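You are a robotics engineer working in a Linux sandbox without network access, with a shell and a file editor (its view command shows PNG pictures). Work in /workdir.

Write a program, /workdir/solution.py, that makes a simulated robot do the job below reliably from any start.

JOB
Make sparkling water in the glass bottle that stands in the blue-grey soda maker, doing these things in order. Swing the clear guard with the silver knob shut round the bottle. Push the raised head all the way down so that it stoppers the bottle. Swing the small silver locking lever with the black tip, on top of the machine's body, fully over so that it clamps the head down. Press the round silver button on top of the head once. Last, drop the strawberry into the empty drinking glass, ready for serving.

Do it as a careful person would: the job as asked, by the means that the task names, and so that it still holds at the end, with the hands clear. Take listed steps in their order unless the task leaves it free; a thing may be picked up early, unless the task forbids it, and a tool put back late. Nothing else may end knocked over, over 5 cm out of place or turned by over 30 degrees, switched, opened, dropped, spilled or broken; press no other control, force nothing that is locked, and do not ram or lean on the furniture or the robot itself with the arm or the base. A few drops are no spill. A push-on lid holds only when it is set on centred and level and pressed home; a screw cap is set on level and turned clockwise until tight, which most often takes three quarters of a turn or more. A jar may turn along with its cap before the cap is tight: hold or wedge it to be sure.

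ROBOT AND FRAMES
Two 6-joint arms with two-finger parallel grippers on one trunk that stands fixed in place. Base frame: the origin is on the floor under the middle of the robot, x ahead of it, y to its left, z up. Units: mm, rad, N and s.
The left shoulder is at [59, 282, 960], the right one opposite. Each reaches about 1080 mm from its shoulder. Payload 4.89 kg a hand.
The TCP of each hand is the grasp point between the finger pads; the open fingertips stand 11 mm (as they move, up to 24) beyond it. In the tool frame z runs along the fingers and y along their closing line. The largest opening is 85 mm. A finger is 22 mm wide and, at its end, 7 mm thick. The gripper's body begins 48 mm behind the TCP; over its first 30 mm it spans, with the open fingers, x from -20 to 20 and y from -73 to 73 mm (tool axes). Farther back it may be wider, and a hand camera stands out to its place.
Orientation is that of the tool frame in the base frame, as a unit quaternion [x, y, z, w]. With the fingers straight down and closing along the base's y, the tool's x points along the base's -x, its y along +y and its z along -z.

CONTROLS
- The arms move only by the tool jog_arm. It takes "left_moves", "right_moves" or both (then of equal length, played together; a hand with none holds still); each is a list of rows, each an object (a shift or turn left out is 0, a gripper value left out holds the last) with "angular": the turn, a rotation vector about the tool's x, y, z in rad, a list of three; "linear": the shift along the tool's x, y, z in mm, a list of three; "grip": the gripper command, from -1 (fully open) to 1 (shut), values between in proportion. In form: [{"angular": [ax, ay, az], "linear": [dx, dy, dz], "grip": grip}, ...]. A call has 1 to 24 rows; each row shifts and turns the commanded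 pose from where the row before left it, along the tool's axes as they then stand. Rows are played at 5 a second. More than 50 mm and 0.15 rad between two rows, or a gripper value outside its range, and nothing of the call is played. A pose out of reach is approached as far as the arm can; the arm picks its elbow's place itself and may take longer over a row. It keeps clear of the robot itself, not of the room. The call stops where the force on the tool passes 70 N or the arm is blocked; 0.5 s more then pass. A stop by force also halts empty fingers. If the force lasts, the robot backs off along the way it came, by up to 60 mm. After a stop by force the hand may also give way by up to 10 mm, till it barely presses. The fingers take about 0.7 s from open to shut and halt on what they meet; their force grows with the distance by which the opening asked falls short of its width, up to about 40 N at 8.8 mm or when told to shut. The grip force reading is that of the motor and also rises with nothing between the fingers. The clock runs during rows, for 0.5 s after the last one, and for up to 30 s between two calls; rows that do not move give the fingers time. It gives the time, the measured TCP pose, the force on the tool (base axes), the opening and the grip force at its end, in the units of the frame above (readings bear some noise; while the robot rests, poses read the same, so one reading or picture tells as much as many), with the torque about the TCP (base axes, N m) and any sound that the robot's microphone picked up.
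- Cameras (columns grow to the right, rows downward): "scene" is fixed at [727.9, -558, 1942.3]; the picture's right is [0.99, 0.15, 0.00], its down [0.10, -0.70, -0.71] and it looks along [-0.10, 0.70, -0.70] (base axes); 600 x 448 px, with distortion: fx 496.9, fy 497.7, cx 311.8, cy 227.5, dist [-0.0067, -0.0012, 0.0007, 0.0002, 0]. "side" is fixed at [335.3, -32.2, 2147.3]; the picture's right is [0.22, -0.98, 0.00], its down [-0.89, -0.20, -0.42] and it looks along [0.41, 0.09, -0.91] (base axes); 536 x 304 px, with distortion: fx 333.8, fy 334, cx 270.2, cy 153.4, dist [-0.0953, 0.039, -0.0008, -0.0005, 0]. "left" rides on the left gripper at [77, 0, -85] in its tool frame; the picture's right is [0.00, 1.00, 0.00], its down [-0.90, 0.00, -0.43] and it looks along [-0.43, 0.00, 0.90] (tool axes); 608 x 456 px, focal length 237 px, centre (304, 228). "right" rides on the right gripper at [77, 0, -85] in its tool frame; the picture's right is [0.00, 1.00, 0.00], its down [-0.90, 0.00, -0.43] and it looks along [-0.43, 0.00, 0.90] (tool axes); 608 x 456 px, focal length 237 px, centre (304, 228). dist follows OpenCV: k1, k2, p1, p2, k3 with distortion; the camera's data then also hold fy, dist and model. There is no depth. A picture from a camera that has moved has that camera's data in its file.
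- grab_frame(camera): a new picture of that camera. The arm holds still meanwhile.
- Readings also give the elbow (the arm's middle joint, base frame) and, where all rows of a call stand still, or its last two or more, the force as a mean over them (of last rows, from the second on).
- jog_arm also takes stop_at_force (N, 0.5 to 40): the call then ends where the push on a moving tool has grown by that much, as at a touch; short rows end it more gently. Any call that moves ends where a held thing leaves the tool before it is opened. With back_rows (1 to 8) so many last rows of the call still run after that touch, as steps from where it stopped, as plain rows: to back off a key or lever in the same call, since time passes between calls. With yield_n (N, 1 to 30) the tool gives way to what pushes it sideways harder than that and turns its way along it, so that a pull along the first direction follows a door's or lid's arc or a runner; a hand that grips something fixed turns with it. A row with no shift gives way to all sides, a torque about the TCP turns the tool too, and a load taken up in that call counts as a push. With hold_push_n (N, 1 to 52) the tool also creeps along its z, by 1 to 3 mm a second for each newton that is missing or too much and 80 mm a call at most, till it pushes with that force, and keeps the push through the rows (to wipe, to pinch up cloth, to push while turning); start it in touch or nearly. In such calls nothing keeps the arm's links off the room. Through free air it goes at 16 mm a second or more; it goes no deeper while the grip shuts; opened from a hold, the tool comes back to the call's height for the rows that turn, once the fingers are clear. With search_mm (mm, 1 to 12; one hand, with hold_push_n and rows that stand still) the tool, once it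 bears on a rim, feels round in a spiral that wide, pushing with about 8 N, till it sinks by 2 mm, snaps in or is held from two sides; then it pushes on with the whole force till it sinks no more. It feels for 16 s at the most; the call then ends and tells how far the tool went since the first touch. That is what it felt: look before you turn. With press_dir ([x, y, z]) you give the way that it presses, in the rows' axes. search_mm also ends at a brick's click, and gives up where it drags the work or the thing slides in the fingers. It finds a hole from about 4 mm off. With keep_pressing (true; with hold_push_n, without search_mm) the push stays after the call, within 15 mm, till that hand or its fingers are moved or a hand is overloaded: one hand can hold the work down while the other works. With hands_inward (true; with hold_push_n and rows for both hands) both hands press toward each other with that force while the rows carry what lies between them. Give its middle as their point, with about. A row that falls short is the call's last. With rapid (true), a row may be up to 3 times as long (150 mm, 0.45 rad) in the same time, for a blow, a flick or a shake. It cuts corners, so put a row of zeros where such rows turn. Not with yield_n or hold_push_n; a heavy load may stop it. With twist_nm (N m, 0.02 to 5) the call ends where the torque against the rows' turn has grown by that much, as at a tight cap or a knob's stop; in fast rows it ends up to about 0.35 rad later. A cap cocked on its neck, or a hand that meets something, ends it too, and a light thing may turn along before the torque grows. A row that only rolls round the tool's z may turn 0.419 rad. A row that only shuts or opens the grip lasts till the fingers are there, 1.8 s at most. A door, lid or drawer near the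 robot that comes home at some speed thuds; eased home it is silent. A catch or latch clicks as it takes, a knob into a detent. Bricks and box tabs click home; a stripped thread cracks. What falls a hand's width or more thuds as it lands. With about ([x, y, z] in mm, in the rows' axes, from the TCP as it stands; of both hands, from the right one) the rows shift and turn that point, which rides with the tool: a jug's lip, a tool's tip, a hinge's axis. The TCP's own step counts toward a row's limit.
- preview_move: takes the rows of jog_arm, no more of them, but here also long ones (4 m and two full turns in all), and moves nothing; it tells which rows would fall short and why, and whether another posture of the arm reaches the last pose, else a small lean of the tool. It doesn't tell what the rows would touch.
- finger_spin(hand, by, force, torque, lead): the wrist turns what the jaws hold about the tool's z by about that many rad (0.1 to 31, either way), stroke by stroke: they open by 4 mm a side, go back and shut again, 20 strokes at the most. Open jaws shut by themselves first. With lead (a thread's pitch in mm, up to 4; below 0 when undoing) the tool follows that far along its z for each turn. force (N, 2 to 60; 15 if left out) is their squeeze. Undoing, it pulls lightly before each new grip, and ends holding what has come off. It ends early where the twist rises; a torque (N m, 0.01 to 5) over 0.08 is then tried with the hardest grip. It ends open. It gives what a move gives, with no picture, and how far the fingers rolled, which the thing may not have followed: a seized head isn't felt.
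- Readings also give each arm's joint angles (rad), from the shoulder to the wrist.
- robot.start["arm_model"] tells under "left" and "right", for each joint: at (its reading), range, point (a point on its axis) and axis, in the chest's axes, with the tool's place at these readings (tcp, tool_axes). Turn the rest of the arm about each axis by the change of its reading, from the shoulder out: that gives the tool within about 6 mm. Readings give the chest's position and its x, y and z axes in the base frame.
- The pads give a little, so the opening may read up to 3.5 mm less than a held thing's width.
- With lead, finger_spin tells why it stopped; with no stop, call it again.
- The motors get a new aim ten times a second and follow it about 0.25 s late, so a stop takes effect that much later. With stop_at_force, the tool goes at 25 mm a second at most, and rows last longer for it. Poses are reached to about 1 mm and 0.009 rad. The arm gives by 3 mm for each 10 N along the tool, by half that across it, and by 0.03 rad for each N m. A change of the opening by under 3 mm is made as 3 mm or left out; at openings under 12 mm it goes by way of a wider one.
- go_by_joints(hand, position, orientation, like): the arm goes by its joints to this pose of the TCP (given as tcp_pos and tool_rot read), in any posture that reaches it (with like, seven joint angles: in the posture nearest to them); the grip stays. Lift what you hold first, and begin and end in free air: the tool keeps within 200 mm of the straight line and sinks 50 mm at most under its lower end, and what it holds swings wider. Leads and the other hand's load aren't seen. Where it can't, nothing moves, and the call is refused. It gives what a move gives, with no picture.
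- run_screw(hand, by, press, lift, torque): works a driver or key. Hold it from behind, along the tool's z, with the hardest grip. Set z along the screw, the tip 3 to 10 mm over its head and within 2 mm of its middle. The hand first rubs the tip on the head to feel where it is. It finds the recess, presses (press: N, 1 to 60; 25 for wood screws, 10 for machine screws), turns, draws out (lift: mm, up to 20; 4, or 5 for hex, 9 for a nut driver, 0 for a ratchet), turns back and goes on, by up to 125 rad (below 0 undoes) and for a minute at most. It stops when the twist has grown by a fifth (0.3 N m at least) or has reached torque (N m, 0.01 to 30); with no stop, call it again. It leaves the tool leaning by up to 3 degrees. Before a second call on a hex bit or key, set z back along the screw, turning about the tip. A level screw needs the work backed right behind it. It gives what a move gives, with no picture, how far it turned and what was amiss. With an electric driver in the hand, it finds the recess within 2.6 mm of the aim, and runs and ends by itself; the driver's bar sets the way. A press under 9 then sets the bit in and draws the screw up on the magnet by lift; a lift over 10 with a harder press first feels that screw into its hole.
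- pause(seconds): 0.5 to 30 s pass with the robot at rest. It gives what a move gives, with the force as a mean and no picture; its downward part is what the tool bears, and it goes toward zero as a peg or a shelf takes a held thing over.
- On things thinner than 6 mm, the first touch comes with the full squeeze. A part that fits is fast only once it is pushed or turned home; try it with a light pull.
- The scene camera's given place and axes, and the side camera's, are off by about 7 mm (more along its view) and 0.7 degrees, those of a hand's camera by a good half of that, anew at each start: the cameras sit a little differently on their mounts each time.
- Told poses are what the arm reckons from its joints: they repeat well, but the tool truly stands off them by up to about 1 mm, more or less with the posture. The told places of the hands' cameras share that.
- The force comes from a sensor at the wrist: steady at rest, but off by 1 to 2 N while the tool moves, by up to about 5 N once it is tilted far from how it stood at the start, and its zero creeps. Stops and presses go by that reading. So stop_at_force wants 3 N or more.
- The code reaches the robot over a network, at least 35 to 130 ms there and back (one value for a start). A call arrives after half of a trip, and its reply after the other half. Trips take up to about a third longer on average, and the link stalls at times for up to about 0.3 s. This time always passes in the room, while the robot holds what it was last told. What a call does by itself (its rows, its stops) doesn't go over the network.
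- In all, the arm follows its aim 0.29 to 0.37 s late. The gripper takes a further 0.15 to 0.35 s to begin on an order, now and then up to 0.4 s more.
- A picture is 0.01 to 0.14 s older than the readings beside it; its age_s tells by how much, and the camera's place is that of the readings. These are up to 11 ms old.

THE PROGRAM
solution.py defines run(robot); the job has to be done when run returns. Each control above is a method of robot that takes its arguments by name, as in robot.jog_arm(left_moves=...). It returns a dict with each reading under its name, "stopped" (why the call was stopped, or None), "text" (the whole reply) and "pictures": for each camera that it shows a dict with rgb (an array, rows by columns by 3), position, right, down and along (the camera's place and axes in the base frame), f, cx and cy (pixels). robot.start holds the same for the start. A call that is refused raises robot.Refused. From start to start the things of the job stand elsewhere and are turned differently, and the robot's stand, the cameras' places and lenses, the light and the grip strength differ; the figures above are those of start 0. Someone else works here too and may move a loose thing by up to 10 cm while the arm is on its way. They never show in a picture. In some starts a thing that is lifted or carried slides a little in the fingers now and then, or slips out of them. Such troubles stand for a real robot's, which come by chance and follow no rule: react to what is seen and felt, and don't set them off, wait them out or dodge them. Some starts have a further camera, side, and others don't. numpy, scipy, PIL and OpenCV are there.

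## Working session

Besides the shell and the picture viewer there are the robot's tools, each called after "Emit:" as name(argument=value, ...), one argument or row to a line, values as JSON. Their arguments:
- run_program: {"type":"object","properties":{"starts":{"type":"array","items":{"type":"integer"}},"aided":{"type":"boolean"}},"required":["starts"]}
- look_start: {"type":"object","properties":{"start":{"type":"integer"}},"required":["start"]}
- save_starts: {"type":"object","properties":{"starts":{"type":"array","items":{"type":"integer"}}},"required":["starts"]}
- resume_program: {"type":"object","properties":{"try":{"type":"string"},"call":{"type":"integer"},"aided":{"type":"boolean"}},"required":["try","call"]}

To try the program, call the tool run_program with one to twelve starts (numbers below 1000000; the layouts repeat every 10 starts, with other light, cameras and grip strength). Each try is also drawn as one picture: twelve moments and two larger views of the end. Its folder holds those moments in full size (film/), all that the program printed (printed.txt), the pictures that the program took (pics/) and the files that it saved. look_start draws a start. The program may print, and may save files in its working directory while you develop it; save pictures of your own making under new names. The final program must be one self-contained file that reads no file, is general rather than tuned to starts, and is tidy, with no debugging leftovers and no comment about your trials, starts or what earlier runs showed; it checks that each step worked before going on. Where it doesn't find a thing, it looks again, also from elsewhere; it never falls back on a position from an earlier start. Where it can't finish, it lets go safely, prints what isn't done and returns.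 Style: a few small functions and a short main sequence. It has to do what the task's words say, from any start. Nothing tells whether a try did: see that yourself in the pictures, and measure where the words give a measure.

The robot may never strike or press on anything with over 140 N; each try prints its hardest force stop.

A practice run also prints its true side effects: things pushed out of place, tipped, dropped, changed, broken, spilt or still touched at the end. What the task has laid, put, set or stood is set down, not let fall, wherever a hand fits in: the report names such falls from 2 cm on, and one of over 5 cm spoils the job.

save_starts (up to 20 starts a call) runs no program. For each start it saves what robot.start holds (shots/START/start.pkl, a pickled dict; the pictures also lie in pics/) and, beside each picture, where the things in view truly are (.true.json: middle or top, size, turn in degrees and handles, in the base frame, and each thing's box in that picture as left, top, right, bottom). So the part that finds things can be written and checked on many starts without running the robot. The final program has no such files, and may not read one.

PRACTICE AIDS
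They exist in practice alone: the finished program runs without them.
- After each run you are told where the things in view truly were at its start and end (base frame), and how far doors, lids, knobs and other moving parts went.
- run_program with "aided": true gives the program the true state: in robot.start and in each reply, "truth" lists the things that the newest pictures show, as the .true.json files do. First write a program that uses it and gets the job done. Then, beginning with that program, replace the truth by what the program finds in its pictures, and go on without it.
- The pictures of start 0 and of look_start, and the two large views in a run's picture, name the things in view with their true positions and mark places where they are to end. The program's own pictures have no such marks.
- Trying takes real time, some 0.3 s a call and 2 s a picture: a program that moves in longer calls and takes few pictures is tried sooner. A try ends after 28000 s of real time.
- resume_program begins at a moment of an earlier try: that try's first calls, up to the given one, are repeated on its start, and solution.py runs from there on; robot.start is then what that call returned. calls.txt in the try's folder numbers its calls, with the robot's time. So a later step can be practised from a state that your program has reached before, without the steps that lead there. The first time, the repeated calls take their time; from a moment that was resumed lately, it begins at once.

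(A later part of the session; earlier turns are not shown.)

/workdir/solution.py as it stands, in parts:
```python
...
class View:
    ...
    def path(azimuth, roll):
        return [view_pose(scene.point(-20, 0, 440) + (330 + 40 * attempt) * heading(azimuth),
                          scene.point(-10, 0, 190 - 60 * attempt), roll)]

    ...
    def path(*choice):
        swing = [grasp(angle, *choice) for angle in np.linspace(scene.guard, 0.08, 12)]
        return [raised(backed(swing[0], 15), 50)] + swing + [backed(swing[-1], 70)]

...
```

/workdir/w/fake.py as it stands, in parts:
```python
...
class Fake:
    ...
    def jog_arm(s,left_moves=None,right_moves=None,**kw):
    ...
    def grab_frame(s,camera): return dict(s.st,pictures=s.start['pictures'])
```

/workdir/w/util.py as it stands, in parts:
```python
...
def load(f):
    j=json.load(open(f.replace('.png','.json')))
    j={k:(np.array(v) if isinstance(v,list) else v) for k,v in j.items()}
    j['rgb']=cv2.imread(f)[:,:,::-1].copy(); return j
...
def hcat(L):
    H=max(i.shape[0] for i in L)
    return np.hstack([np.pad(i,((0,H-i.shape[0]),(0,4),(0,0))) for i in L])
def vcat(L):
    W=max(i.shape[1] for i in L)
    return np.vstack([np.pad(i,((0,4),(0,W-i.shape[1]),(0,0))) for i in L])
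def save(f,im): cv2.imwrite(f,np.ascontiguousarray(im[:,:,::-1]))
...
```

```bash
cd /workdir && grep -v "^peak\|^way" runs/009_start35/log.txt | cut -c1-200 | sed -n '/===== shut/,$p'
```

```text
===== shut the guard
choose left [3.43 0.25] room 13
  t 41.4 l [ 459.   311.2 1385.3] F [0.5, -0.9, -1.1] gap 54.3 0.0
  t 47.5 l [ 568.6   48.1 1098.3] F [0.5, -0.4, 0.4] gap 54.3 0.1
  t 48.8 l [ 583.4   54.3 1063.1] F [0.5, -0.8, 0.9] gap 54.3 0.1
machine [735.62 -15.39 952.37 135.06] share 0.62
glass [ 685.   -143.5   952.37] berry [604.88  58.35 952.37] 142
  t 53.0 l [ 593.1   54.6 1014.9] F [0.2, -0.1, 0.6] gap 54.3 0.1
  t 55.4 l [600.9  56.8 981.8] F [0.6, -0.5, 0.3] gap 54.3 0.0
  t 56.9 l [600.8  56.8 981.9] F [0.5, -0.5, 0.3] gap 41.1 0.1
  t 58.5 l [600.8  56.8 981.9] F [0.6, -0.4, 0.2] gap 39.9 0.1
  t 60.2 l [600.8  56.8 981.9] F [0.6, -0.5, 0.4] gap 38.1 0.0
  t 61.9 l [600.8  56.8 981.9] F [0.6, -0.5, 0.4] gap 36.9 0.0
  t 63.5 l [600.8  56.8 981.9] F [0.7, -0.4, 0.3] gap 35.7 0.0
  t 65.2 l [600.8  56.8 981.9] F [0.4, -0.3, 0.4] gap 35.1 1.5
  t 67.5 l [600.9  56.6 982.2] F [-0.3, -0.5, 1.2] gap 34.5 1.8
  t 69.5 l [601.2  56.8 982.7] F [1.0, -0.2, 1.5] gap 33.6 4.0
  t 71.4 l [ 593.3   55.  1015.3] F [0.5, -0.3, -0.2] gap 33.6 3.9
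  t 72.8 l [ 580.7   51.4 1064.3] F [0.5, -0.9, -0.8] gap 33.6 3.4
choose left [1] room 39
  t 74.7 l [ 521.2   59.8 1060.1] F [1.2, 0.2, -0.1] gap 33.6 3.9
  t 76.4 l [538.8  65.4 993.4] F [0.6, -0.7, 0.7] gap 33.6 3.4
  t 78.5 l [540.5  65.7 983.3] F [0.7, -0.4, 0.4] gap 33.3 2.7 stopped in row 8 (left hand): the force on the tool changed by as much as was asked; the commanded pose now lies on the row's line, as fa
  t 79.8 l [540.5  65.7 983.3] F [0.6, -0.4, 0.6] gap 48.0 0.2
  t 81.2 l [ 523.5   60.5 1052. ] F [0.4, -0.5, -0.1] gap 48.0 0.1
machine [735.62 -15.54 952.37 135.07] share 0.62
glass [ 685.   -143.5   952.37] berry [545.1   65.05 952.37] 143
choose left [0.6 0. ] room 30
  t 85.4 l [ 523.5   60.7 1051.7] F [0.3, -0.4, 0.1] gap 44.7 0.0
  t 93.5 l [ 375.7  526.4 1376.5] F [0.5, -0.8, 1.0] gap 44.7 0.0
  t 99.8 l [ 465.   495.2 1370.8] F [-0.7, -0.2, -0.1] gap 44.7 0.1
  t 103.9 l [ 699.2  172.4 1148.4] F [-1.6, 0.3, -1.2] gap 44.7 0.0
machine [737.16 -13.91 952.37 134.73] share 0.68
glass [ 685.   -143.5   952.37] berry [547.26  65.26 952.37] None
  t 110.0 l [ 696.7  167.7 1086.6] F [-1.6, -0.2, -1.0] gap 44.7 0.1
  t 111.4 l [ 695.7  170.1 1087. ] F [-4.4, 5.3, 1.5] gap 21.6 17.1
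  t 116.9 l [ 639.    99.9 1086.9] F [-4.9, 1.3, 0.2] gap 21.6 20.4
  t 121.7 l [ 643.7   19.7 1086.5] F [-2.6, -1.5, 1.2] gap 21.6 21.1
  t 123.3 l [ 644.9   16.9 1086.6] F [-2.6, -1.6, 1.3] gap 21.6 20.3 heard: click stopped in row 5 (left hand): the force on the tool changed by as much as was asked; the commanded pose now lies on th
  t 124.7 l [ 646.4   17.3 1085.6] F [0.4, -0.7, -1.0] gap 44.7 0.0
  t 125.8 l [ 619.2   46.  1142.9] F [0.8, -1.0, -1.7] gap 44.7 0.0
  t 131.2 l [ 459.7  311.9 1387. ] F [0.3, -1.0, -1.5] gap 44.7 0.1
machine [737.96 -15.   952.37 133.98] share 0.73
glass [ 685.   -143.5   952.37] berry [546.92  66.77 952.37] 162
guard 0.0 0.45 next 0.17
===== push the head down
choose left [-38.    0.    0.8] room 19
  t 134.9 l [ 459.8  311.8 1387. ] F [0.1, -1.3, -1.5] gap 0.0 27.2
  t 138.4 l [ 745.3   30.1 1431.2] F [0.1, -0.9, -0.7] gap 0.0 27.2
machine [737.01 -14.31 952.37 134.62] share 0.68
glass [ 685.   -143.5   952.37] berry [546.87  65.17 952.37] None
  t 146.1 l [ 744.7   32.4 1316.3] F [1.6, -1.5, 2.8] gap 0.0 26.3
  t 149.2 l [ 745.2   31.9 1256. ] F [2.0, -1.5, 3.0] gap 0.0 25.9
  t 152.5 l [ 744.5   32.7 1246.4] F [0.6, -1.1, 0.4] gap 0.0 25.5 stopped in row 14 (left hand): the force on the tool changed by as much as was asked; the commanded pose now lies on the row's line, 
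lift -0.08185819226514468
  t 153.6 l [ 745.7   32.3 1295.4] F [-0.3, -1.1, -1.1] gap 0.0 27.1
===== swing the locking lever over
choose right [0.   0.7  1.57] room 29
  t 155.2 r [ 458.8 -310.7 1386.4] F [-2.7, -1.7, 1.7] gap 0.0 25.7
  t 159.9 l [ 459.   311.4 1386.4] F [0.7, -0.7, -1.5] gap 0.0 27.6
  t 165.2 r [ 742.9 -166.8 1303.9] F [-1.8, -0.9, 0.7] gap 0.0 26.6
machine [737.4  -15.13 952.37 133.95] share 0.66
glass [ 683.5  -145.    952.37] berry [547.11  68.01 952.37] 169
  t 172.8 r [ 720.5 -146.  1255.9] F [-2.1, -2.4, 0.4] gap 0.0 25.1
  t 176.3 r [ 724.9 -105.4 1256. ] F [-3.2, -1.8, 1.0] gap 0.0 26.0
  t 178.8 r [ 730.  -100.7 1255.4] F [-2.9, -1.8, 0.9] gap 0.0 26.1 stopped in row 10 (right hand): the force on the tool changed by as much as was asked; the commanded pose now lies on the row's line
lever True -1.513812612449943
  t 180.4 r [ 724.7 -106.1 1305.2] F [-2.1, -1.3, 0.3] gap 0.0 25.8
===== press the button
choose right [1.57 0.7  1.57] room 25
  t 181.3 r [ 724.6 -106.1 1305.3] F [-2.3, -1.1, 0.5] gap 0.0 26.1
  t 182.4 r [ 729.5  -22.5 1302.8] F [-2.3, -1.3, 1.1] gap 0.0 26.4
machine [737.65 -14.47 952.37 133.89] share 0.55
glass [ 683.5  -143.5   952.37] berry [546.85  67.77 952.37] 166
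  t 186.2 r [ 730.5  -21.1 1255.6] F [-1.7, -1.2, 1.0] gap 0.0 26.1
  t 189.4 r [ 730.8  -21.1 1244.7] F [-1.1, -0.4, 3.1] gap 0.0 25.8 heard: click stopped in row 13 (right hand): the force on the tool changed by as much as was asked; the commanded pose now lies on t
button True 3.035716473529874 True
  t 190.9 r [ 730.8  -21.4 1301.8] F [-1.7, -1.0, 0.3] gap 0.0 26.2
  t 196.4 r [ 458.5 -311.2 1386.5] F [-2.4, -1.8, 1.4] gap 0.0 26.1
machine [737.94 -14.6  952.37 133.56] share 0.68
glass [ 683.5  -143.5   952.37] berry [546.71  66.75 952.37] 160
===== drop the strawberry into the glass
choose right [2.8 0. ] room 43
  t 200.1 r [ 458.3 -310.9 1386.6] F [-2.7, -1.7, 1.1] gap 53.7 0.0
  t 205.1 r [ 548.1   67.3 1066.1] F [-0.1, -0.6, 0.3] gap 53.7 0.1
machine [737.27 -14.27 952.37 134.28] share 0.45
glass [ 683.5  -143.5   952.37] berry [544.55  65.   952.37] 157
  t 208.9 r [ 544.5   64.9 1014.3] F [-0.3, -0.3, 0.3] gap 53.7 0.0
  t 211.4 r [544.8  65.  980.3] F [-0.1, -0.3, 0.4] gap 53.7 0.1
  t 212.8 r [544.8  65.  980.3] F [-0.1, -0.3, 0.5] gap 40.8 0.0
  t 214.5 r [544.8  65.  980.3] F [0.2, -0.1, 0.4] gap 39.9 0.1
  t 216.2 r [544.8  65.  980.3] F [0.1, -0.1, 0.4] gap 38.1 0.1
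  t 217.8 r [544.8  65.  980.3] F [-0.2, -0.6, 0.4] gap 37.2 0.0
  t 219.5 r [544.8  65.  980.3] F [-0.4, -0.1, 0.4] gap 36.3 0.1
  t 221.1 r [544.8  65.  980.3] F [-0.2, -0.2, 0.1] gap 34.5 0.1
  t 222.8 r [544.8  65.  980.3] F [-0.1, -0.1, 0.2] gap 33.6 0.0
  t 224.5 r [544.8  65.  980.3] F [0.0, 0.0, 0.6] gap 33.3 1.4
  t 226.3 r [544.8  65.  979.8] F [-0.2, -0.1, 0.4] gap 40.5 0.7 stopped in row 2 (right hand): the held thing left the tool; the commanded pose is now the measured one
  t 227.8 r [544.8  64.9 979.8] F [0.3, -0.1, 0.4] gap 31.2 1.2 stopped in row 2 (right hand): the held thing left the tool; the commanded pose is now the measured one
  t 229.5 r [544.8  65.  980.1] F [0.2, 0.0, 0.1] gap 29.1 2.5 stopped in row 2 (right hand): the held thing left the tool; the commanded pose is now the measured one
  t 231.6 r [544.9  65.  980.3] F [0.0, 0.0, 0.4] gap 28.5 3.6
  t 233.5 r [ 544.7   64.7 1015.1] F [0.3, -0.2, -0.9] gap 28.5 3.3
  t 234.9 r [ 543.9   65.5 1064.4] F [0.1, 0.1, -0.2] gap 28.5 3.8
choose right [3.06 0.25] room 20
  t 238.8 r [ 659.6 -140.5 1154.7] F [-0.8, 0.5, -0.5] gap 28.5 3.8
machine [737.91 -16.59 952.37 134.07] share 0.43
glass [ 683.5  -146.5   952.37] berry None None
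  t 242.7 r [ 671.3 -146.  1104.4] F [-0.2, -0.1, 0.4] gap 28.5 3.1
  t 245.2 r [ 679.8 -145.2 1071.3] F [-0.4, 0.1, 0.0] gap 28.5 4.0
machine [737.54 -17.12 952.37 134.45] share 0.44
glass [ 685.   -146.5   952.37] berry None None
  t 249.0 r [ 679.7 -145.2 1071.4] F [-0.2, -0.2, 0.4] gap 48.0 0.0
  t 250.5 r [ 662.7 -144.6 1139.4] F [-0.4, -0.1, -0.6] gap 48.0 0.1
machine [739.66 -15.82 952.37 132.61] share 0.47
glass [ 683.5  -143.5   952.37] berry None None
  t 256.6 r [ 460.3 -310.8 1387.5] F [-2.6, -1.8, 1.0] gap 48.0 0.0
machine [737.77 -14.64 952.37 133.69] share 0.7
glass [ 683.5  -143.5   952.37] berry None None
choose left [2.88 1.5 ] room 163
  t 263.6 l [ 499.1  -15.8 1333.1] F [1.7, -1.0, 0.4] gap 0.0 27.0
choose left [ 2.13 -1.5 ] room 152
  t 269.2 l [ 667.1  207.3 1332.4] F [-0.5, -1.2, -1.8] gap 0.0 27.7
  t 271.9 l [ 459.   310.9 1387.7] F [0.6, -0.9, -1.7] gap 0.0 27.6
choose right [-2.92 -1.5 ] room 171
  t 277.2 r [ 495.4  -30.2 1333.2] F [-1.4, 0.3, -1.3] gap 48.0 0.1
choose right [-2.17  1.5 ] room 135
  t 282.8 r [ 657.6 -260.5 1334.2] F [-3.2, -1.5, 2.2] gap 48.0 0.1
  t 285.1 r [ 458.7 -311.5 1386.9] F [-2.8, -1.8, 1.6] gap 48.0 0.1
machine [737.75 -14.52 952.37 133.93] share 0.69
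glass [ 685.   -145.    952.37] berry [ 690.47 -129.13  952.37] None
```

```bash
cd /workdir && cp solution.py w/sol_009.py; sed -n '78,115p' runs/009_start30/calls.txt | tr '\n' ';'; python3 - <<'E'
import sys; sys.path.insert(0,'w')
from util import *
out=[]
for s in (30,34,35):
    fs=sorted(glob.glob(f'runs/009_start{s}/pics/*_right.png'))
    print([f[-13:] for f in fs[-7:]])
    sel=fs[-4:] if s!=35 else fs[-8:-4]
    out.append(hcat([cv2.resize(load(f)['rgb'][130:400,170:440],None,fx=1.3,fy=1.3) for f in sel]))
save('w/a.png',vcat(out))
E
```

```text
78 159.5 s grab_frame;79 159.6 s grab_frame;80 159.7 s grab_frame;81 159.8 s grab_frame;82 163.5 s jog_arm;83 166.0 s jog_arm;84 167.6 s jog_arm;85 169.1 s jog_arm;86 170.9 s jog_arm;87 172.7 s jog_arm;88 174.5 s jog_arm;89 176.2 s jog_arm;90 178.1 s jog_arm;91 180.1 s jog_arm;92 182.1 s jog_arm;93 183.2 s jog_arm;94 185.0 s jog_arm;95 187.2 s jog_arm;96 189.1 s jog_arm;97 190.7 s jog_arm;98 192.6 s jog_arm;99 192.8 s grab_frame;100 192.9 s grab_frame;101 193.0 s grab_frame;102 193.1 s grab_frame;103 196.9 s jog_arm;104 199.4 s jog_arm;105 199.5 s grab_frame;106 199.7 s grab_frame;107 199.8 s grab_frame;108 199.9 s grab_frame;109 204.2 s jog_arm;110 205.8 s jog_arm;111 205.9 s grab_frame;112 206.1 s grab_frame;113 206.2 s grab_frame;114 206.3 s grab_frame;115 212.8 s jog_arm;['069_right.png', '081_right.png', '092_right.png', '099_right.png', '123_right.png', '129_right.png', '135_right.png']
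['069_right.png', '081_right.png', '091_right.png', '099_right.png', '120_right.png', '126_right.png', '132_right.png']
['154_right.png', '160_right.png', '166_right.png', '171_right.png', '181_right.png', '183_right.png', '186_right.png']
```

View /workdir/w/a.png

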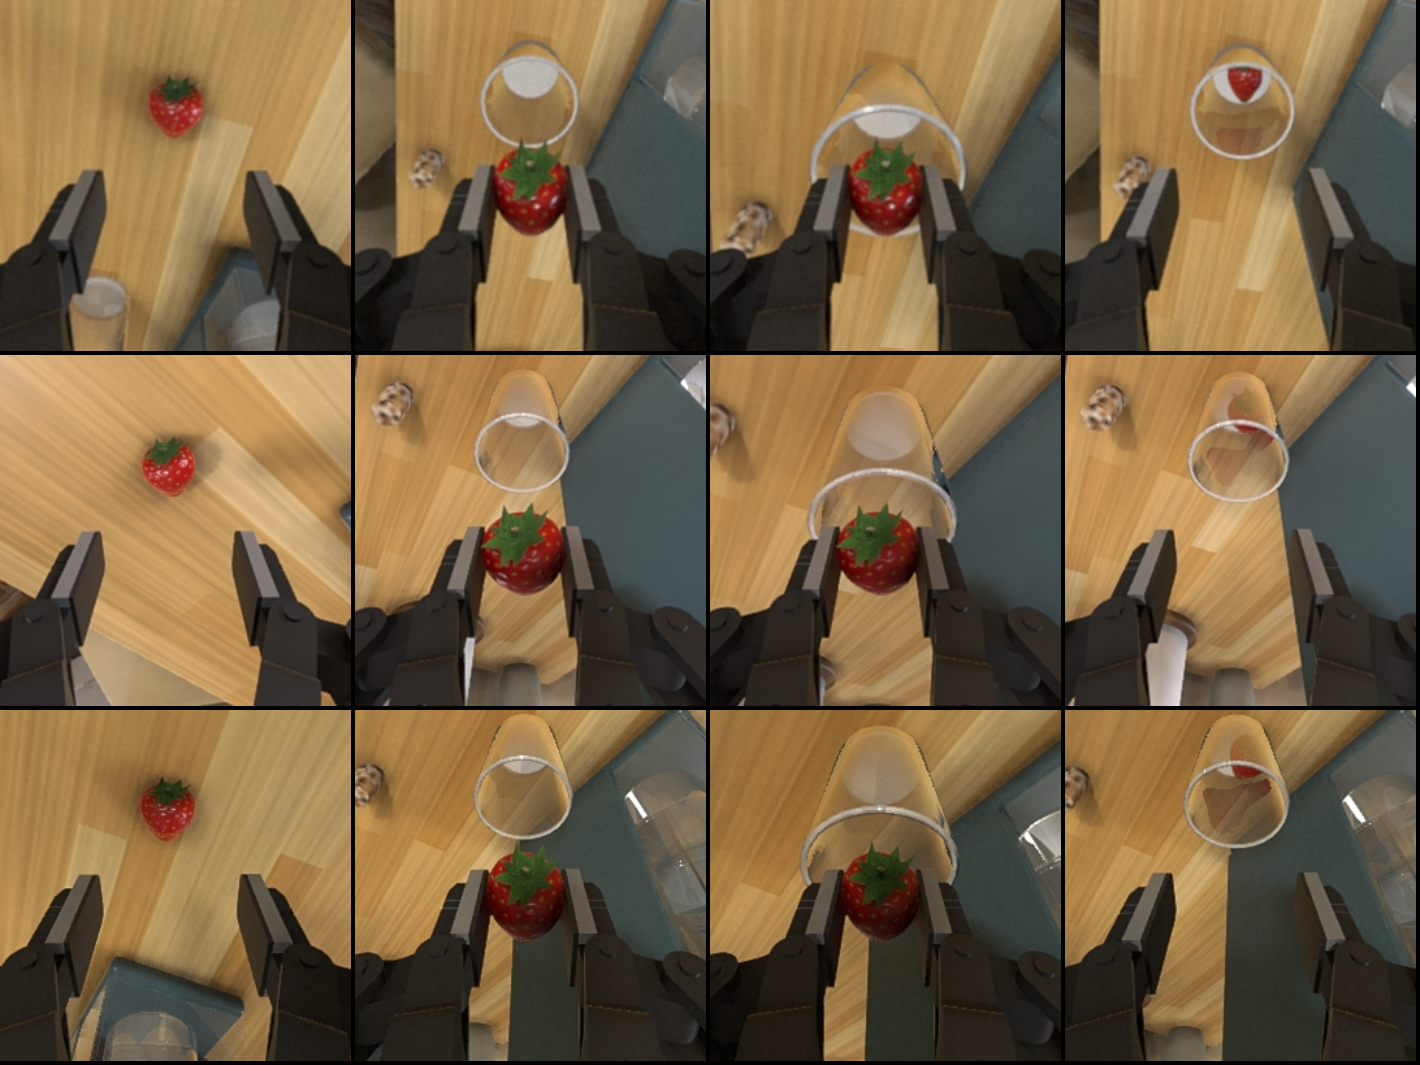

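```bash
cd /workdir && cat > solution.py <<'E'
def run(robot):
    def g(*gaps):
        r=robot.jog_arm(right_moves=[{"grip":1-x/42.5} for x in gaps])
        print(gaps,r['t'],r['right_finger_gap'],r['right_grasp_force'],r['right_force'],r['stopped'])
    def p():
        r=robot.pause(seconds=1)
        print('pause',r['t'],r['right_finger_gap'],r['right_grasp_force'],r['right_force'])
    p();g(36);p();g(31);p();g(36);g(30);p();g(50)
E
```

```text
(no output)
```

Emit:
resume_program(
  try="009_start30",
  call=91,
)

```text
start 30: the program ran to its end; ended at 194 s after 9 calls; force stops 0; side effects: none; picture: runs/010_start30/film.png
truly, at the start (base frame, mm): soda maker guard middle [713.0, 155.0, 1073.0], turned to 90.0 degrees (shut 0.0, open 120.0); soda maker head middle [781.0, 11.0, 1349.0], slid to 153.7 (shut 0.0, open 155.0); soda maker head lock middle [786.0, -88.0, 1231.0], turned to 90.0 degrees (shut 0.0, open 90.0); soda maker button middle [771.0, 21.0, 1377.0], slid to -0.0 (shut 0.0, open 2.0); strawberry middle [559.0, 24.0, 967.0], turned 152.0 degrees; juice glass middle [696.0, -120.0, 997.0], turned 71.0 degrees; cork middle [735.0, -255.0, 972.0], turned 135.0 degrees; carafe middle [778.0, 14.0, 1056.0], turned -135.0 degrees; soda maker middle [803.0, -11.0, 1186.0], turned -135.0 degrees; paper towel roll middle [469.0, 218.0, 789.0], turned 142.0 degrees
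truly, at the end (base frame, mm): soda maker guard middle [728.0, 34.0, 1073.0], turned to 0.0 degrees (shut 0.0, open 120.0); soda maker head middle [781.0, 11.0, 1196.0], slid to 0.7 (shut 0.0, open 155.0); soda maker head lock middle [786.0, -53.0, 1231.0], turned to 0.0 degrees (shut 0.0, open 90.0); soda maker button middle [771.0, 21.0, 1224.0], slid to -0.0 (shut 0.0, open 2.0); strawberry middle [558.0, 24.0, 967.0], turned 152.0 degrees; juice glass middle [696.0, -120.0, 997.0], turned 71.0 degrees; carafe middle [778.0, 15.0, 1056.0], turned -135.0 degrees; paper towel roll middle [469.0, 218.0, 789.0], turned 142.0 degrees; soda maker middle [803.0, -10.0, 1186.0], turned -135.0 degrees; cork middle [735.0, -255.0, 972.0], turned 135.0 degrees
truly, parts that move: soda maker guard turns from 0 (shut) to 120 (open) degrees: 90 at the start, 0 to 90 on the way, 0 at the end; soda maker head slides from 0 (shut) to 155 (open) mm: 153.7 at the start, -0 to 153.7 on the way, 0.7 at the end; soda maker head lock turns from 0 (shut) to 90 (open) degrees: 90 at the start, -0 to 90 on the way, 0 at the end; soda maker button slides from 0 (shut) to 2 (open) mm: -0 at the start, -0 to 2.4 on the way, -0 at the end
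pause 181.7 32.8 2.1 [0.5, -0.5, 0.0]
(36,) 183.2 36.4 0.0 [0.3, -0.5, -0.2] None
pause 184.8 36.4 0.0 [0.4, -0.5, -0.3]
(31,) 186.4 32.0 4.8 [0.4, -0.5, 0.1] None
pause 188.0 32.0 4.9 [0.4, -0.5, -0.1]
(36,) 189.2 36.4 0.0 [0.2, -0.5, 0.0] None
(30,) 191.4 31.2 3.1 [0.4, -0.4, -0.1] None
pause 193.1 31.2 2.8 [0.6, -0.6, -0.2]
(50,) 194.4 49.7 0.1 [0.4, -0.6, -0.4] None
```

```bash
cd /workdir && cat > solution.py <<'E'
def run(robot):
    def g(*gaps):
        r=robot.jog_arm(right_moves=[{"grip":1-x/42.5} for x in gaps])
        print(gaps,r['t'],r['right_finger_gap'],r['right_grasp_force'],r['right_force'],r['stopped'])
    def p():
        r=robot.pause(seconds=0.5)
        print('pause',r['t'],r['right_finger_gap'],r['right_grasp_force'],r['right_force'])
    g(34.5,31);p();p();robot.grab_frame(camera='right');g(37);g(32);g(37);g(31);g(50)
E
```

```text
(no output)
```

Emit:
resume_program(
  try="009_start30",
  call=91,
)

```text
start 30: the program ran to its end; ended at 191 s after 9 calls; force stops 0; side effects: strawberry broken; picture: runs/011_start30/film.png
truly, at the start (base frame, mm): soda maker guard middle [713.0, 155.0, 1073.0], turned to 90.0 degrees (shut 0.0, open 120.0); soda maker head middle [781.0, 11.0, 1349.0], slid to 153.7 (shut 0.0, open 155.0); soda maker head lock middle [786.0, -88.0, 1231.0], turned to 90.0 degrees (shut 0.0, open 90.0); soda maker button middle [771.0, 21.0, 1377.0], slid to -0.0 (shut 0.0, open 2.0); strawberry middle [559.0, 24.0, 967.0], turned 152.0 degrees; juice glass middle [696.0, -120.0, 997.0], turned 71.0 degrees; cork middle [735.0, -255.0, 972.0], turned 135.0 degrees; carafe middle [778.0, 14.0, 1056.0], turned -135.0 degrees; soda maker middle [803.0, -11.0, 1186.0], turned -135.0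 degrees; paper towel roll middle [469.0, 218.0, 789.0], turned 142.0 degrees
truly, at the end (base frame, mm): soda maker guard middle [728.0, 34.0, 1073.0], turned to 0.0 degrees (shut 0.0, open 120.0); soda maker head middle [781.0, 11.0, 1196.0], slid to 0.7 (shut 0.0, open 155.0); soda maker head lock middle [786.0, -53.0, 1231.0], turned to 0.0 degrees (shut 0.0, open 90.0); soda maker button middle [771.0, 21.0, 1224.0], slid to -0.0 (shut 0.0, open 2.0); strawberry middle [558.0, 24.0, 967.0], turned 152.0 degrees; juice glass middle [696.0, -120.0, 997.0], turned 71.0 degrees; carafe middle [778.0, 15.0, 1056.0], turned -135.0 degrees; paper towel roll middle [469.0, 218.0, 789.0], turned 142.0 degrees; soda maker middle [803.0, -10.0, 1186.0], turned -135.0 degrees; cork middle [735.0, -255.0, 972.0], turned 135.0 degrees
truly, parts that move: soda maker guard turns from 0 (shut) to 120 (open) degrees: 90 at the start, 0 to 90 on the way, 0 at the end; soda maker head slides from 0 (shut) to 155 (open) mm: 153.7 at the start, 0.7 to 153.7 on the way, 0.7 at the end; soda maker head lock turns from 0 (shut) to 90 (open) degrees: 90 at the start, 0 to 90 on the way, 0 at the end; soda maker button slides from 0 (shut) to 2 (open) mm: -0 at the start, -0 to -0 on the way, -0 at the end
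(34.5, 31) 182.1 34.5 0.1 [0.5, -0.5, -0.2] stopped in row 2 (right hand): the held thing left the tool; the commanded pose is now the measured one
pause 183.2 31.6 0.0 [0.3, -0.5, -0.2]
pause 184.3 31.6 0.0 [0.2, -0.4, -0.3]
(37,) 185.6 37.6 0.0 [0.5, -0.5, -0.1] None
(32,) 187.0 32.4 0.0 [0.4, -0.4, -0.2] None
(37,) 188.3 37.6 0.0 [0.4, -0.6, -0.2] None
(31,) 189.6 31.6 0.0 [0.5, -0.6, -0.2] None
(50,) 191.0 50.4 0.1 [0.7, -0.8, -0.2] None
```

```bash
cd /workdir && cat > solution.py <<'E'
def run(robot):
    def g(*gaps,n=0):
        r=robot.jog_arm(right_moves=[dict({"grip":1-x/42.5},**({"linear":[0.05,0,0]} if n else {})) for x in gaps])
        out=[(r['t'],r['right_finger_gap'],r['right_grasp_force'])]
        for k in range(n):
            q=robot.grab_frame(camera='side' if 'side' in robot.start['pictures'] else 'right')
            out.append((q['t'],q['right_finger_gap'],q['right_grasp_force']))
        print(gaps,*out,r['stopped'])
    g(34.5,n=8);g(31,n=10);g(37,n=8);g(30,n=10);g(50,n=8)
E
```

```text
(no output)
```

Emit:
resume_program(
  try="009_start30",
  call=91,
)

```text
start 30: the program crashed; ended at 182 s after 2 calls; force stops 0; side effects: none; picture: runs/012_start30/film.png
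truly, at the start (base frame, mm): soda maker guard middle [713.0, 155.0, 1073.0], turned to 90.0 degrees (shut 0.0, open 120.0); soda maker head middle [781.0, 11.0, 1349.0], slid to 153.7 (shut 0.0, open 155.0); soda maker head lock middle [786.0, -88.0, 1231.0], turned to 90.0 degrees (shut 0.0, open 90.0); soda maker button middle [771.0, 21.0, 1377.0], slid to -0.0 (shut 0.0, open 2.0); strawberry middle [559.0, 24.0, 967.0], turned 152.0 degrees; juice glass middle [696.0, -120.0, 997.0], turned 71.0 degrees; cork middle [735.0, -255.0, 972.0], turned 135.0 degrees; carafe middle [778.0, 14.0, 1056.0], turned -135.0 degrees; soda maker middle [803.0, -11.0, 1186.0], turned -135.0 degrees; paper towel roll middle [469.0, 218.0, 789.0], turned 142.0 degrees
truly, at the end (base frame, mm): soda maker guard middle [728.0, 34.0, 1073.0], turned to 0.0 degrees (shut 0.0, open 120.0); soda maker head middle [781.0, 11.0, 1196.0], slid to 0.7 (shut 0.0, open 155.0); soda maker head lock middle [786.0, -53.0, 1231.0], turned to 0.0 degrees (shut 0.0, open 90.0); soda maker button middle [771.0, 21.0, 1224.0], slid to -0.0 (shut 0.0, open 2.0); strawberry middle [558.0, 24.0, 967.0], turned 152.0 degrees; juice glass middle [696.0, -120.0, 997.0], turned 71.0 degrees; carafe middle [778.0, 15.0, 1056.0], turned -135.0 degrees; paper towel roll middle [469.0, 218.0, 789.0], turned 142.0 degrees; soda maker middle [803.0, -10.0, 1186.0], turned -135.0 degrees; cork middle [735.0, -255.0, 972.0], turned 135.0 degrees
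truly, parts that move: soda maker guard turns from 0 (shut) to 120 (open) degrees: 90 at the start, 0 to 90 on the way, 0 at the end; soda maker head slides from 0 (shut) to 155 (open) mm: 153.7 at the start, 0.7 to 153.7 on the way, 0.7 at the end; soda maker head lock turns from 0 (shut) to 90 (open) degrees: 90 at the start, 0 to 90 on the way, 0 at the end; soda maker button slides from 0 (shut) to 2 (open) mm: -0 at the start, -0 to -0 on the way, -0 at the end
Traceback (most recent call last):
  File "solution.py", line 9, in run
    g(34.5,n=8);g(31,n=10);g(37,n=8);g(30,n=10);g(50,n=8)
    ~^^^^^^^^^^
  File "solution.py", line 7, in g
    out.append((q['t'],q['right_finger_gap'],q['right_grasp_force']))
                ~^^^^^
KeyError: 't'
```

```bash
cd /workdir && cat > solution.py <<'E'
import numpy as np
def run(robot):
    def g(*gaps,n=0):
        r=robot.jog_arm(right_moves=[dict({"grip":1-x/42.5},**({"linear":[0.05,0,0]} if n else {})) for x in gaps])
        print(gaps,(r['t'],r['right_finger_gap'],r['right_grasp_force']),r['stopped'])
        for k in range(n):
            q=robot.grab_frame(camera='right')
        r=robot.pause(seconds=0.5)
        print('   then',(r['t'],r['right_finger_gap'],r['right_grasp_force']))
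        return q
    g(34.5,n=10);g(31,n=10);g(37,n=10);q=g(30,n=10);print(q.keys(),q['text'][:300]);g(50,n=1)
E
```

```text
(no output)
```

Emit:
resume_program(
  try="009_start30",
  call=91,
)

```text
start 30: the program ran to its end; ended at 199 s after 51 calls; force stops 0; side effects: none; picture: runs/013_start30/film.png
truly, at the start (base frame, mm): soda maker guard middle [713.0, 155.0, 1073.0], turned to 90.0 degrees (shut 0.0, open 120.0); soda maker head middle [781.0, 11.0, 1349.0], slid to 153.7 (shut 0.0, open 155.0); soda maker head lock middle [786.0, -88.0, 1231.0], turned to 90.0 degrees (shut 0.0, open 90.0); soda maker button middle [771.0, 21.0, 1377.0], slid to -0.0 (shut 0.0, open 2.0); strawberry middle [559.0, 24.0, 967.0], turned 152.0 degrees; juice glass middle [696.0, -120.0, 997.0], turned 71.0 degrees; cork middle [735.0, -255.0, 972.0], turned 135.0 degrees; carafe middle [778.0, 14.0, 1056.0], turned -135.0 degrees; soda maker middle [803.0, -11.0, 1186.0], turned -135.0 degrees; paper towel roll middle [469.0, 218.0, 789.0], turned 142.0 degrees
truly, at the end (base frame, mm): soda maker guard middle [728.0, 34.0, 1073.0], turned to 0.0 degrees (shut 0.0, open 120.0); soda maker head middle [781.0, 11.0, 1196.0], slid to 0.7 (shut 0.0, open 155.0); soda maker head lock middle [786.0, -53.0, 1231.0], turned to 0.0 degrees (shut 0.0, open 90.0); soda maker button middle [771.0, 21.0, 1224.0], slid to -0.0 (shut 0.0, open 2.0); strawberry middle [558.0, 24.0, 967.0], turned 152.0 degrees; juice glass middle [696.0, -120.0, 997.0], turned 71.0 degrees; carafe middle [778.0, 15.0, 1056.0], turned -135.0 degrees; paper towel roll middle [469.0, 218.0, 789.0], turned 142.0 degrees; soda maker middle [803.0, -10.0,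 1186.0], turned -135.0 degrees; cork middle [735.0, -255.0, 972.0], turned 135.0 degrees
truly, parts that move: soda maker guard turns from 0 (shut) to 120 (open) degrees: 90 at the start, 0 to 90 on the way, 0 at the end; soda maker head slides from 0 (shut) to 155 (open) mm: 153.7 at the start, 0.7 to 153.7 on the way, 0.7 at the end; soda maker head lock turns from 0 (shut) to 90 (open) degrees: 90 at the start, 0 to 90 on the way, 0 at the end; soda maker button slides from 0 (shut) to 2 (open) mm: -0 at the start, -0 to -0 on the way, -0 at the end
(34.5,) (181.6, 35.6, 0.0) None
   then (184.1, 35.6, 0.1)
(31,) (185.6, 32.0, 4.6) None
   then (188.0, 32.0, 4.6)
(37,) (189.3, 37.2, 0.0) None
   then (191.8, 37.2, 0.0)
(30,) (194.1, 31.2, 3.0) None
   then (196.5, 31.2, 2.7)
dict_keys(['stopped', 'text', 'taken', 'pictures']) taken
(50,) (197.8, 49.7, 0.1) None
   then (199.1, 49.7, 0.0)
```

```bash
cd /workdir && cat > solution.py <<'E'
import numpy as np
def run(robot):
    def g(*gaps,n=0):
        r=robot.jog_arm(right_moves=[{"grip":1-x/42.5} for x in gaps],left_moves=[{"linear":[0,0,-3]} for x in gaps])
        print(gaps,(r['t'],r['right_finger_gap'],r['right_grasp_force']),r['stopped'])
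        for k in range(n):
            q=robot.grab_frame(camera='right')
        r=robot.pause(seconds=0.5)
        print('   then',(r['t'],r['right_finger_gap'],r['right_grasp_force']))
    g(36,n=10);g(31,n=10);g(37,n=10);g(30,n=10);g(50,n=1)
E
```

```text
(no output)
```

Emit:
resume_program(
  try="009_start30",
  call=91,
)

```text
start 30: the program ran to its end; ended at 199 s after 51 calls; force stops 0; side effects: none; picture: runs/014_start30/film.png
truly, at the start (base frame, mm): soda maker guard middle [713.0, 155.0, 1073.0], turned to 90.0 degrees (shut 0.0, open 120.0); soda maker head middle [781.0, 11.0, 1349.0], slid to 153.7 (shut 0.0, open 155.0); soda maker head lock middle [786.0, -88.0, 1231.0], turned to 90.0 degrees (shut 0.0, open 90.0); soda maker button middle [771.0, 21.0, 1377.0], slid to -0.0 (shut 0.0, open 2.0); strawberry middle [559.0, 24.0, 967.0], turned 152.0 degrees; juice glass middle [696.0, -120.0, 997.0], turned 71.0 degrees; cork middle [735.0, -255.0, 972.0], turned 135.0 degrees; carafe middle [778.0, 14.0, 1056.0], turned -135.0 degrees; soda maker middle [803.0, -11.0, 1186.0], turned -135.0 degrees; paper towel roll middle [469.0, 218.0, 789.0], turned 142.0 degrees
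truly, at the end (base frame, mm): soda maker guard middle [728.0, 34.0, 1073.0], turned to 0.0 degrees (shut 0.0, open 120.0); soda maker head middle [781.0, 11.0, 1196.0], slid to 0.7 (shut 0.0, open 155.0); soda maker head lock middle [786.0, -53.0, 1231.0], turned to 0.0 degrees (shut 0.0, open 90.0); soda maker button middle [771.0, 21.0, 1224.0], slid to -0.0 (shut 0.0, open 2.0); strawberry middle [559.0, 24.0, 967.0], turned 152.0 degrees; juice glass middle [696.0, -120.0, 997.0], turned 71.0 degrees; carafe middle [778.0, 15.0, 1056.0], turned -135.0 degrees; paper towel roll middle [469.0, 218.0, 789.0], turned 142.0 degrees; soda maker middle [803.0, -10.0, 1186.0], turned -135.0 degrees; cork middle [735.0, -255.0, 972.0], turned 135.0 degrees
truly, parts that move: soda maker guard turns from 0 (shut) to 120 (open) degrees: 90 at the start, 0 to 90 on the way, 0 at the end; soda maker head slides from 0 (shut) to 155 (open) mm: 153.7 at the start, 0.7 to 153.7 on the way, 0.7 at the end; soda maker head lock turns from 0 (shut) to 90 (open) degrees: 90 at the start, 0 to 90 on the way, 0 at the end; soda maker button slides from 0 (shut) to 2 (open) mm: -0 at the start, -0 to -0 on the way, -0 at the end
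(36,) (181.6, 36.4, 0.1) None
   then (184.0, 36.4, 0.0)
(31,) (185.6, 32.0, 5.1) None
   then (187.9, 32.0, 4.8)
(37,) (189.5, 37.2, 0.0) None
   then (191.9, 37.2, 0.0)
(30,) (193.5, 31.6, 20.0) None
   then (195.9, 31.2, 3.2)
(50,) (197.5, 49.7, 0.0) None
   then (198.8, 49.7, 0.1)
```

```bash
cd /workdir && for r in 005 006; do echo "## $r"; grep -i "gap" runs/${r}_start0/printed.txt | cut -c1-170 | head -30; done; grep -n "grip\|open" runs/006_start0/solution.py | tail -12
```

```text
## 005
high t 96.8 tcp [559.2  24.6 199.2] F [-0.1  0.2  0.3] gap 60.1 0.1  []
over t 98.1 tcp [560.2  23.9  80.6] F [ 0.4 -0.1  0.2] gap 60.1 0.0  []
at t 100.8 tcp [558.9  23.9  30.2] F [ 0.3 -0.3  0.6] gap 60.1 0.1  []
grip 40 t 102.2 tcp [558.9  23.9  30.1] F [ 0.3 -0.3  0.4] gap 39.9 0.2  []
grip 36 t 103.7 tcp [558.9  23.9  30.1] F [ 0.1 -0.2  0.4] gap 35.9 0.1  []
grip 33 t 105.2 tcp [558.9  23.9  30.2] F [0.1 0.1 1. ] gap 33.2 0.6  []
grip 30 t 106.4 tcp [558.9  23.9  30.4] F [0.2 0.  0.9] gap 31.9 5.4  []
grip 27 t 107.5 tcp [558.9  23.9  30.6] F [ 0.1 -0.2  1.2] gap 30.9 13.1  []
grip 24 t 108.8 tcp [558.9  23.9  30.7] F [ 0.1 -0.1  3.3] gap 28.8 15.5  []
lift t 110.7 tcp [558.8  24.3 169.8] F [ 0.2  0.1 -0.3] gap 28.8 15.6  []
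over glass t 113.0 tcp [ 696.7 -119.9  169.9] F [0.  0.2 0.2] gap 28.8 15.3  []
close t 114.2 tcp [ 695.6 -119.7  134.9] F [-0.3 -0.2  0.7] gap 28.8 15.6  []
in t 117.5 tcp [ 695.9 -119.7   85.3] F [ 0.3 -0.2  0.4] gap 28.8 16.0  []
open t 118.8 tcp [ 696.  -119.7   85.2] F [0.5 0.  0.1] gap 32.3 0.0  []
open t 124.6 tcp [ 695.9 -119.7   85.2] F [ 0.2 -0.2 -0.1] gap 33.2 0.0  []
out t 126.5 tcp [ 695.2 -120.   169.7] F [-0.1  0.1 -2.3] gap 33.2 0.1  []
## 006
in t 115.9 tcp [ 695.6 -119.9  117.1] F [-0.3 -0.2  0.2] gap 28.8 15.5  []
open t 117.2 tcp [ 695.6 -119.9  117.1] F [ 0.1 -0.4  0.4] gap 44.7 0.0  []
out t 118.8 tcp [ 696.  -119.7  170.8] F [ 0.1 -0.1 -0.1] gap 44.7 0.2  []
out t 120.3 tcp [ 758.5 -152.9  238.6] F [ 0.1  0.  -0.1] gap 44.7 0.2  []
97:    def move(self, poses, step=45.0, turn=0.13, grip=None, **kw):
99:        if grip is not None:
100:            rows[0]["grip"] = grip
126:    a.jog([{"grip": g(44)}]); say("open"); a.look()
```

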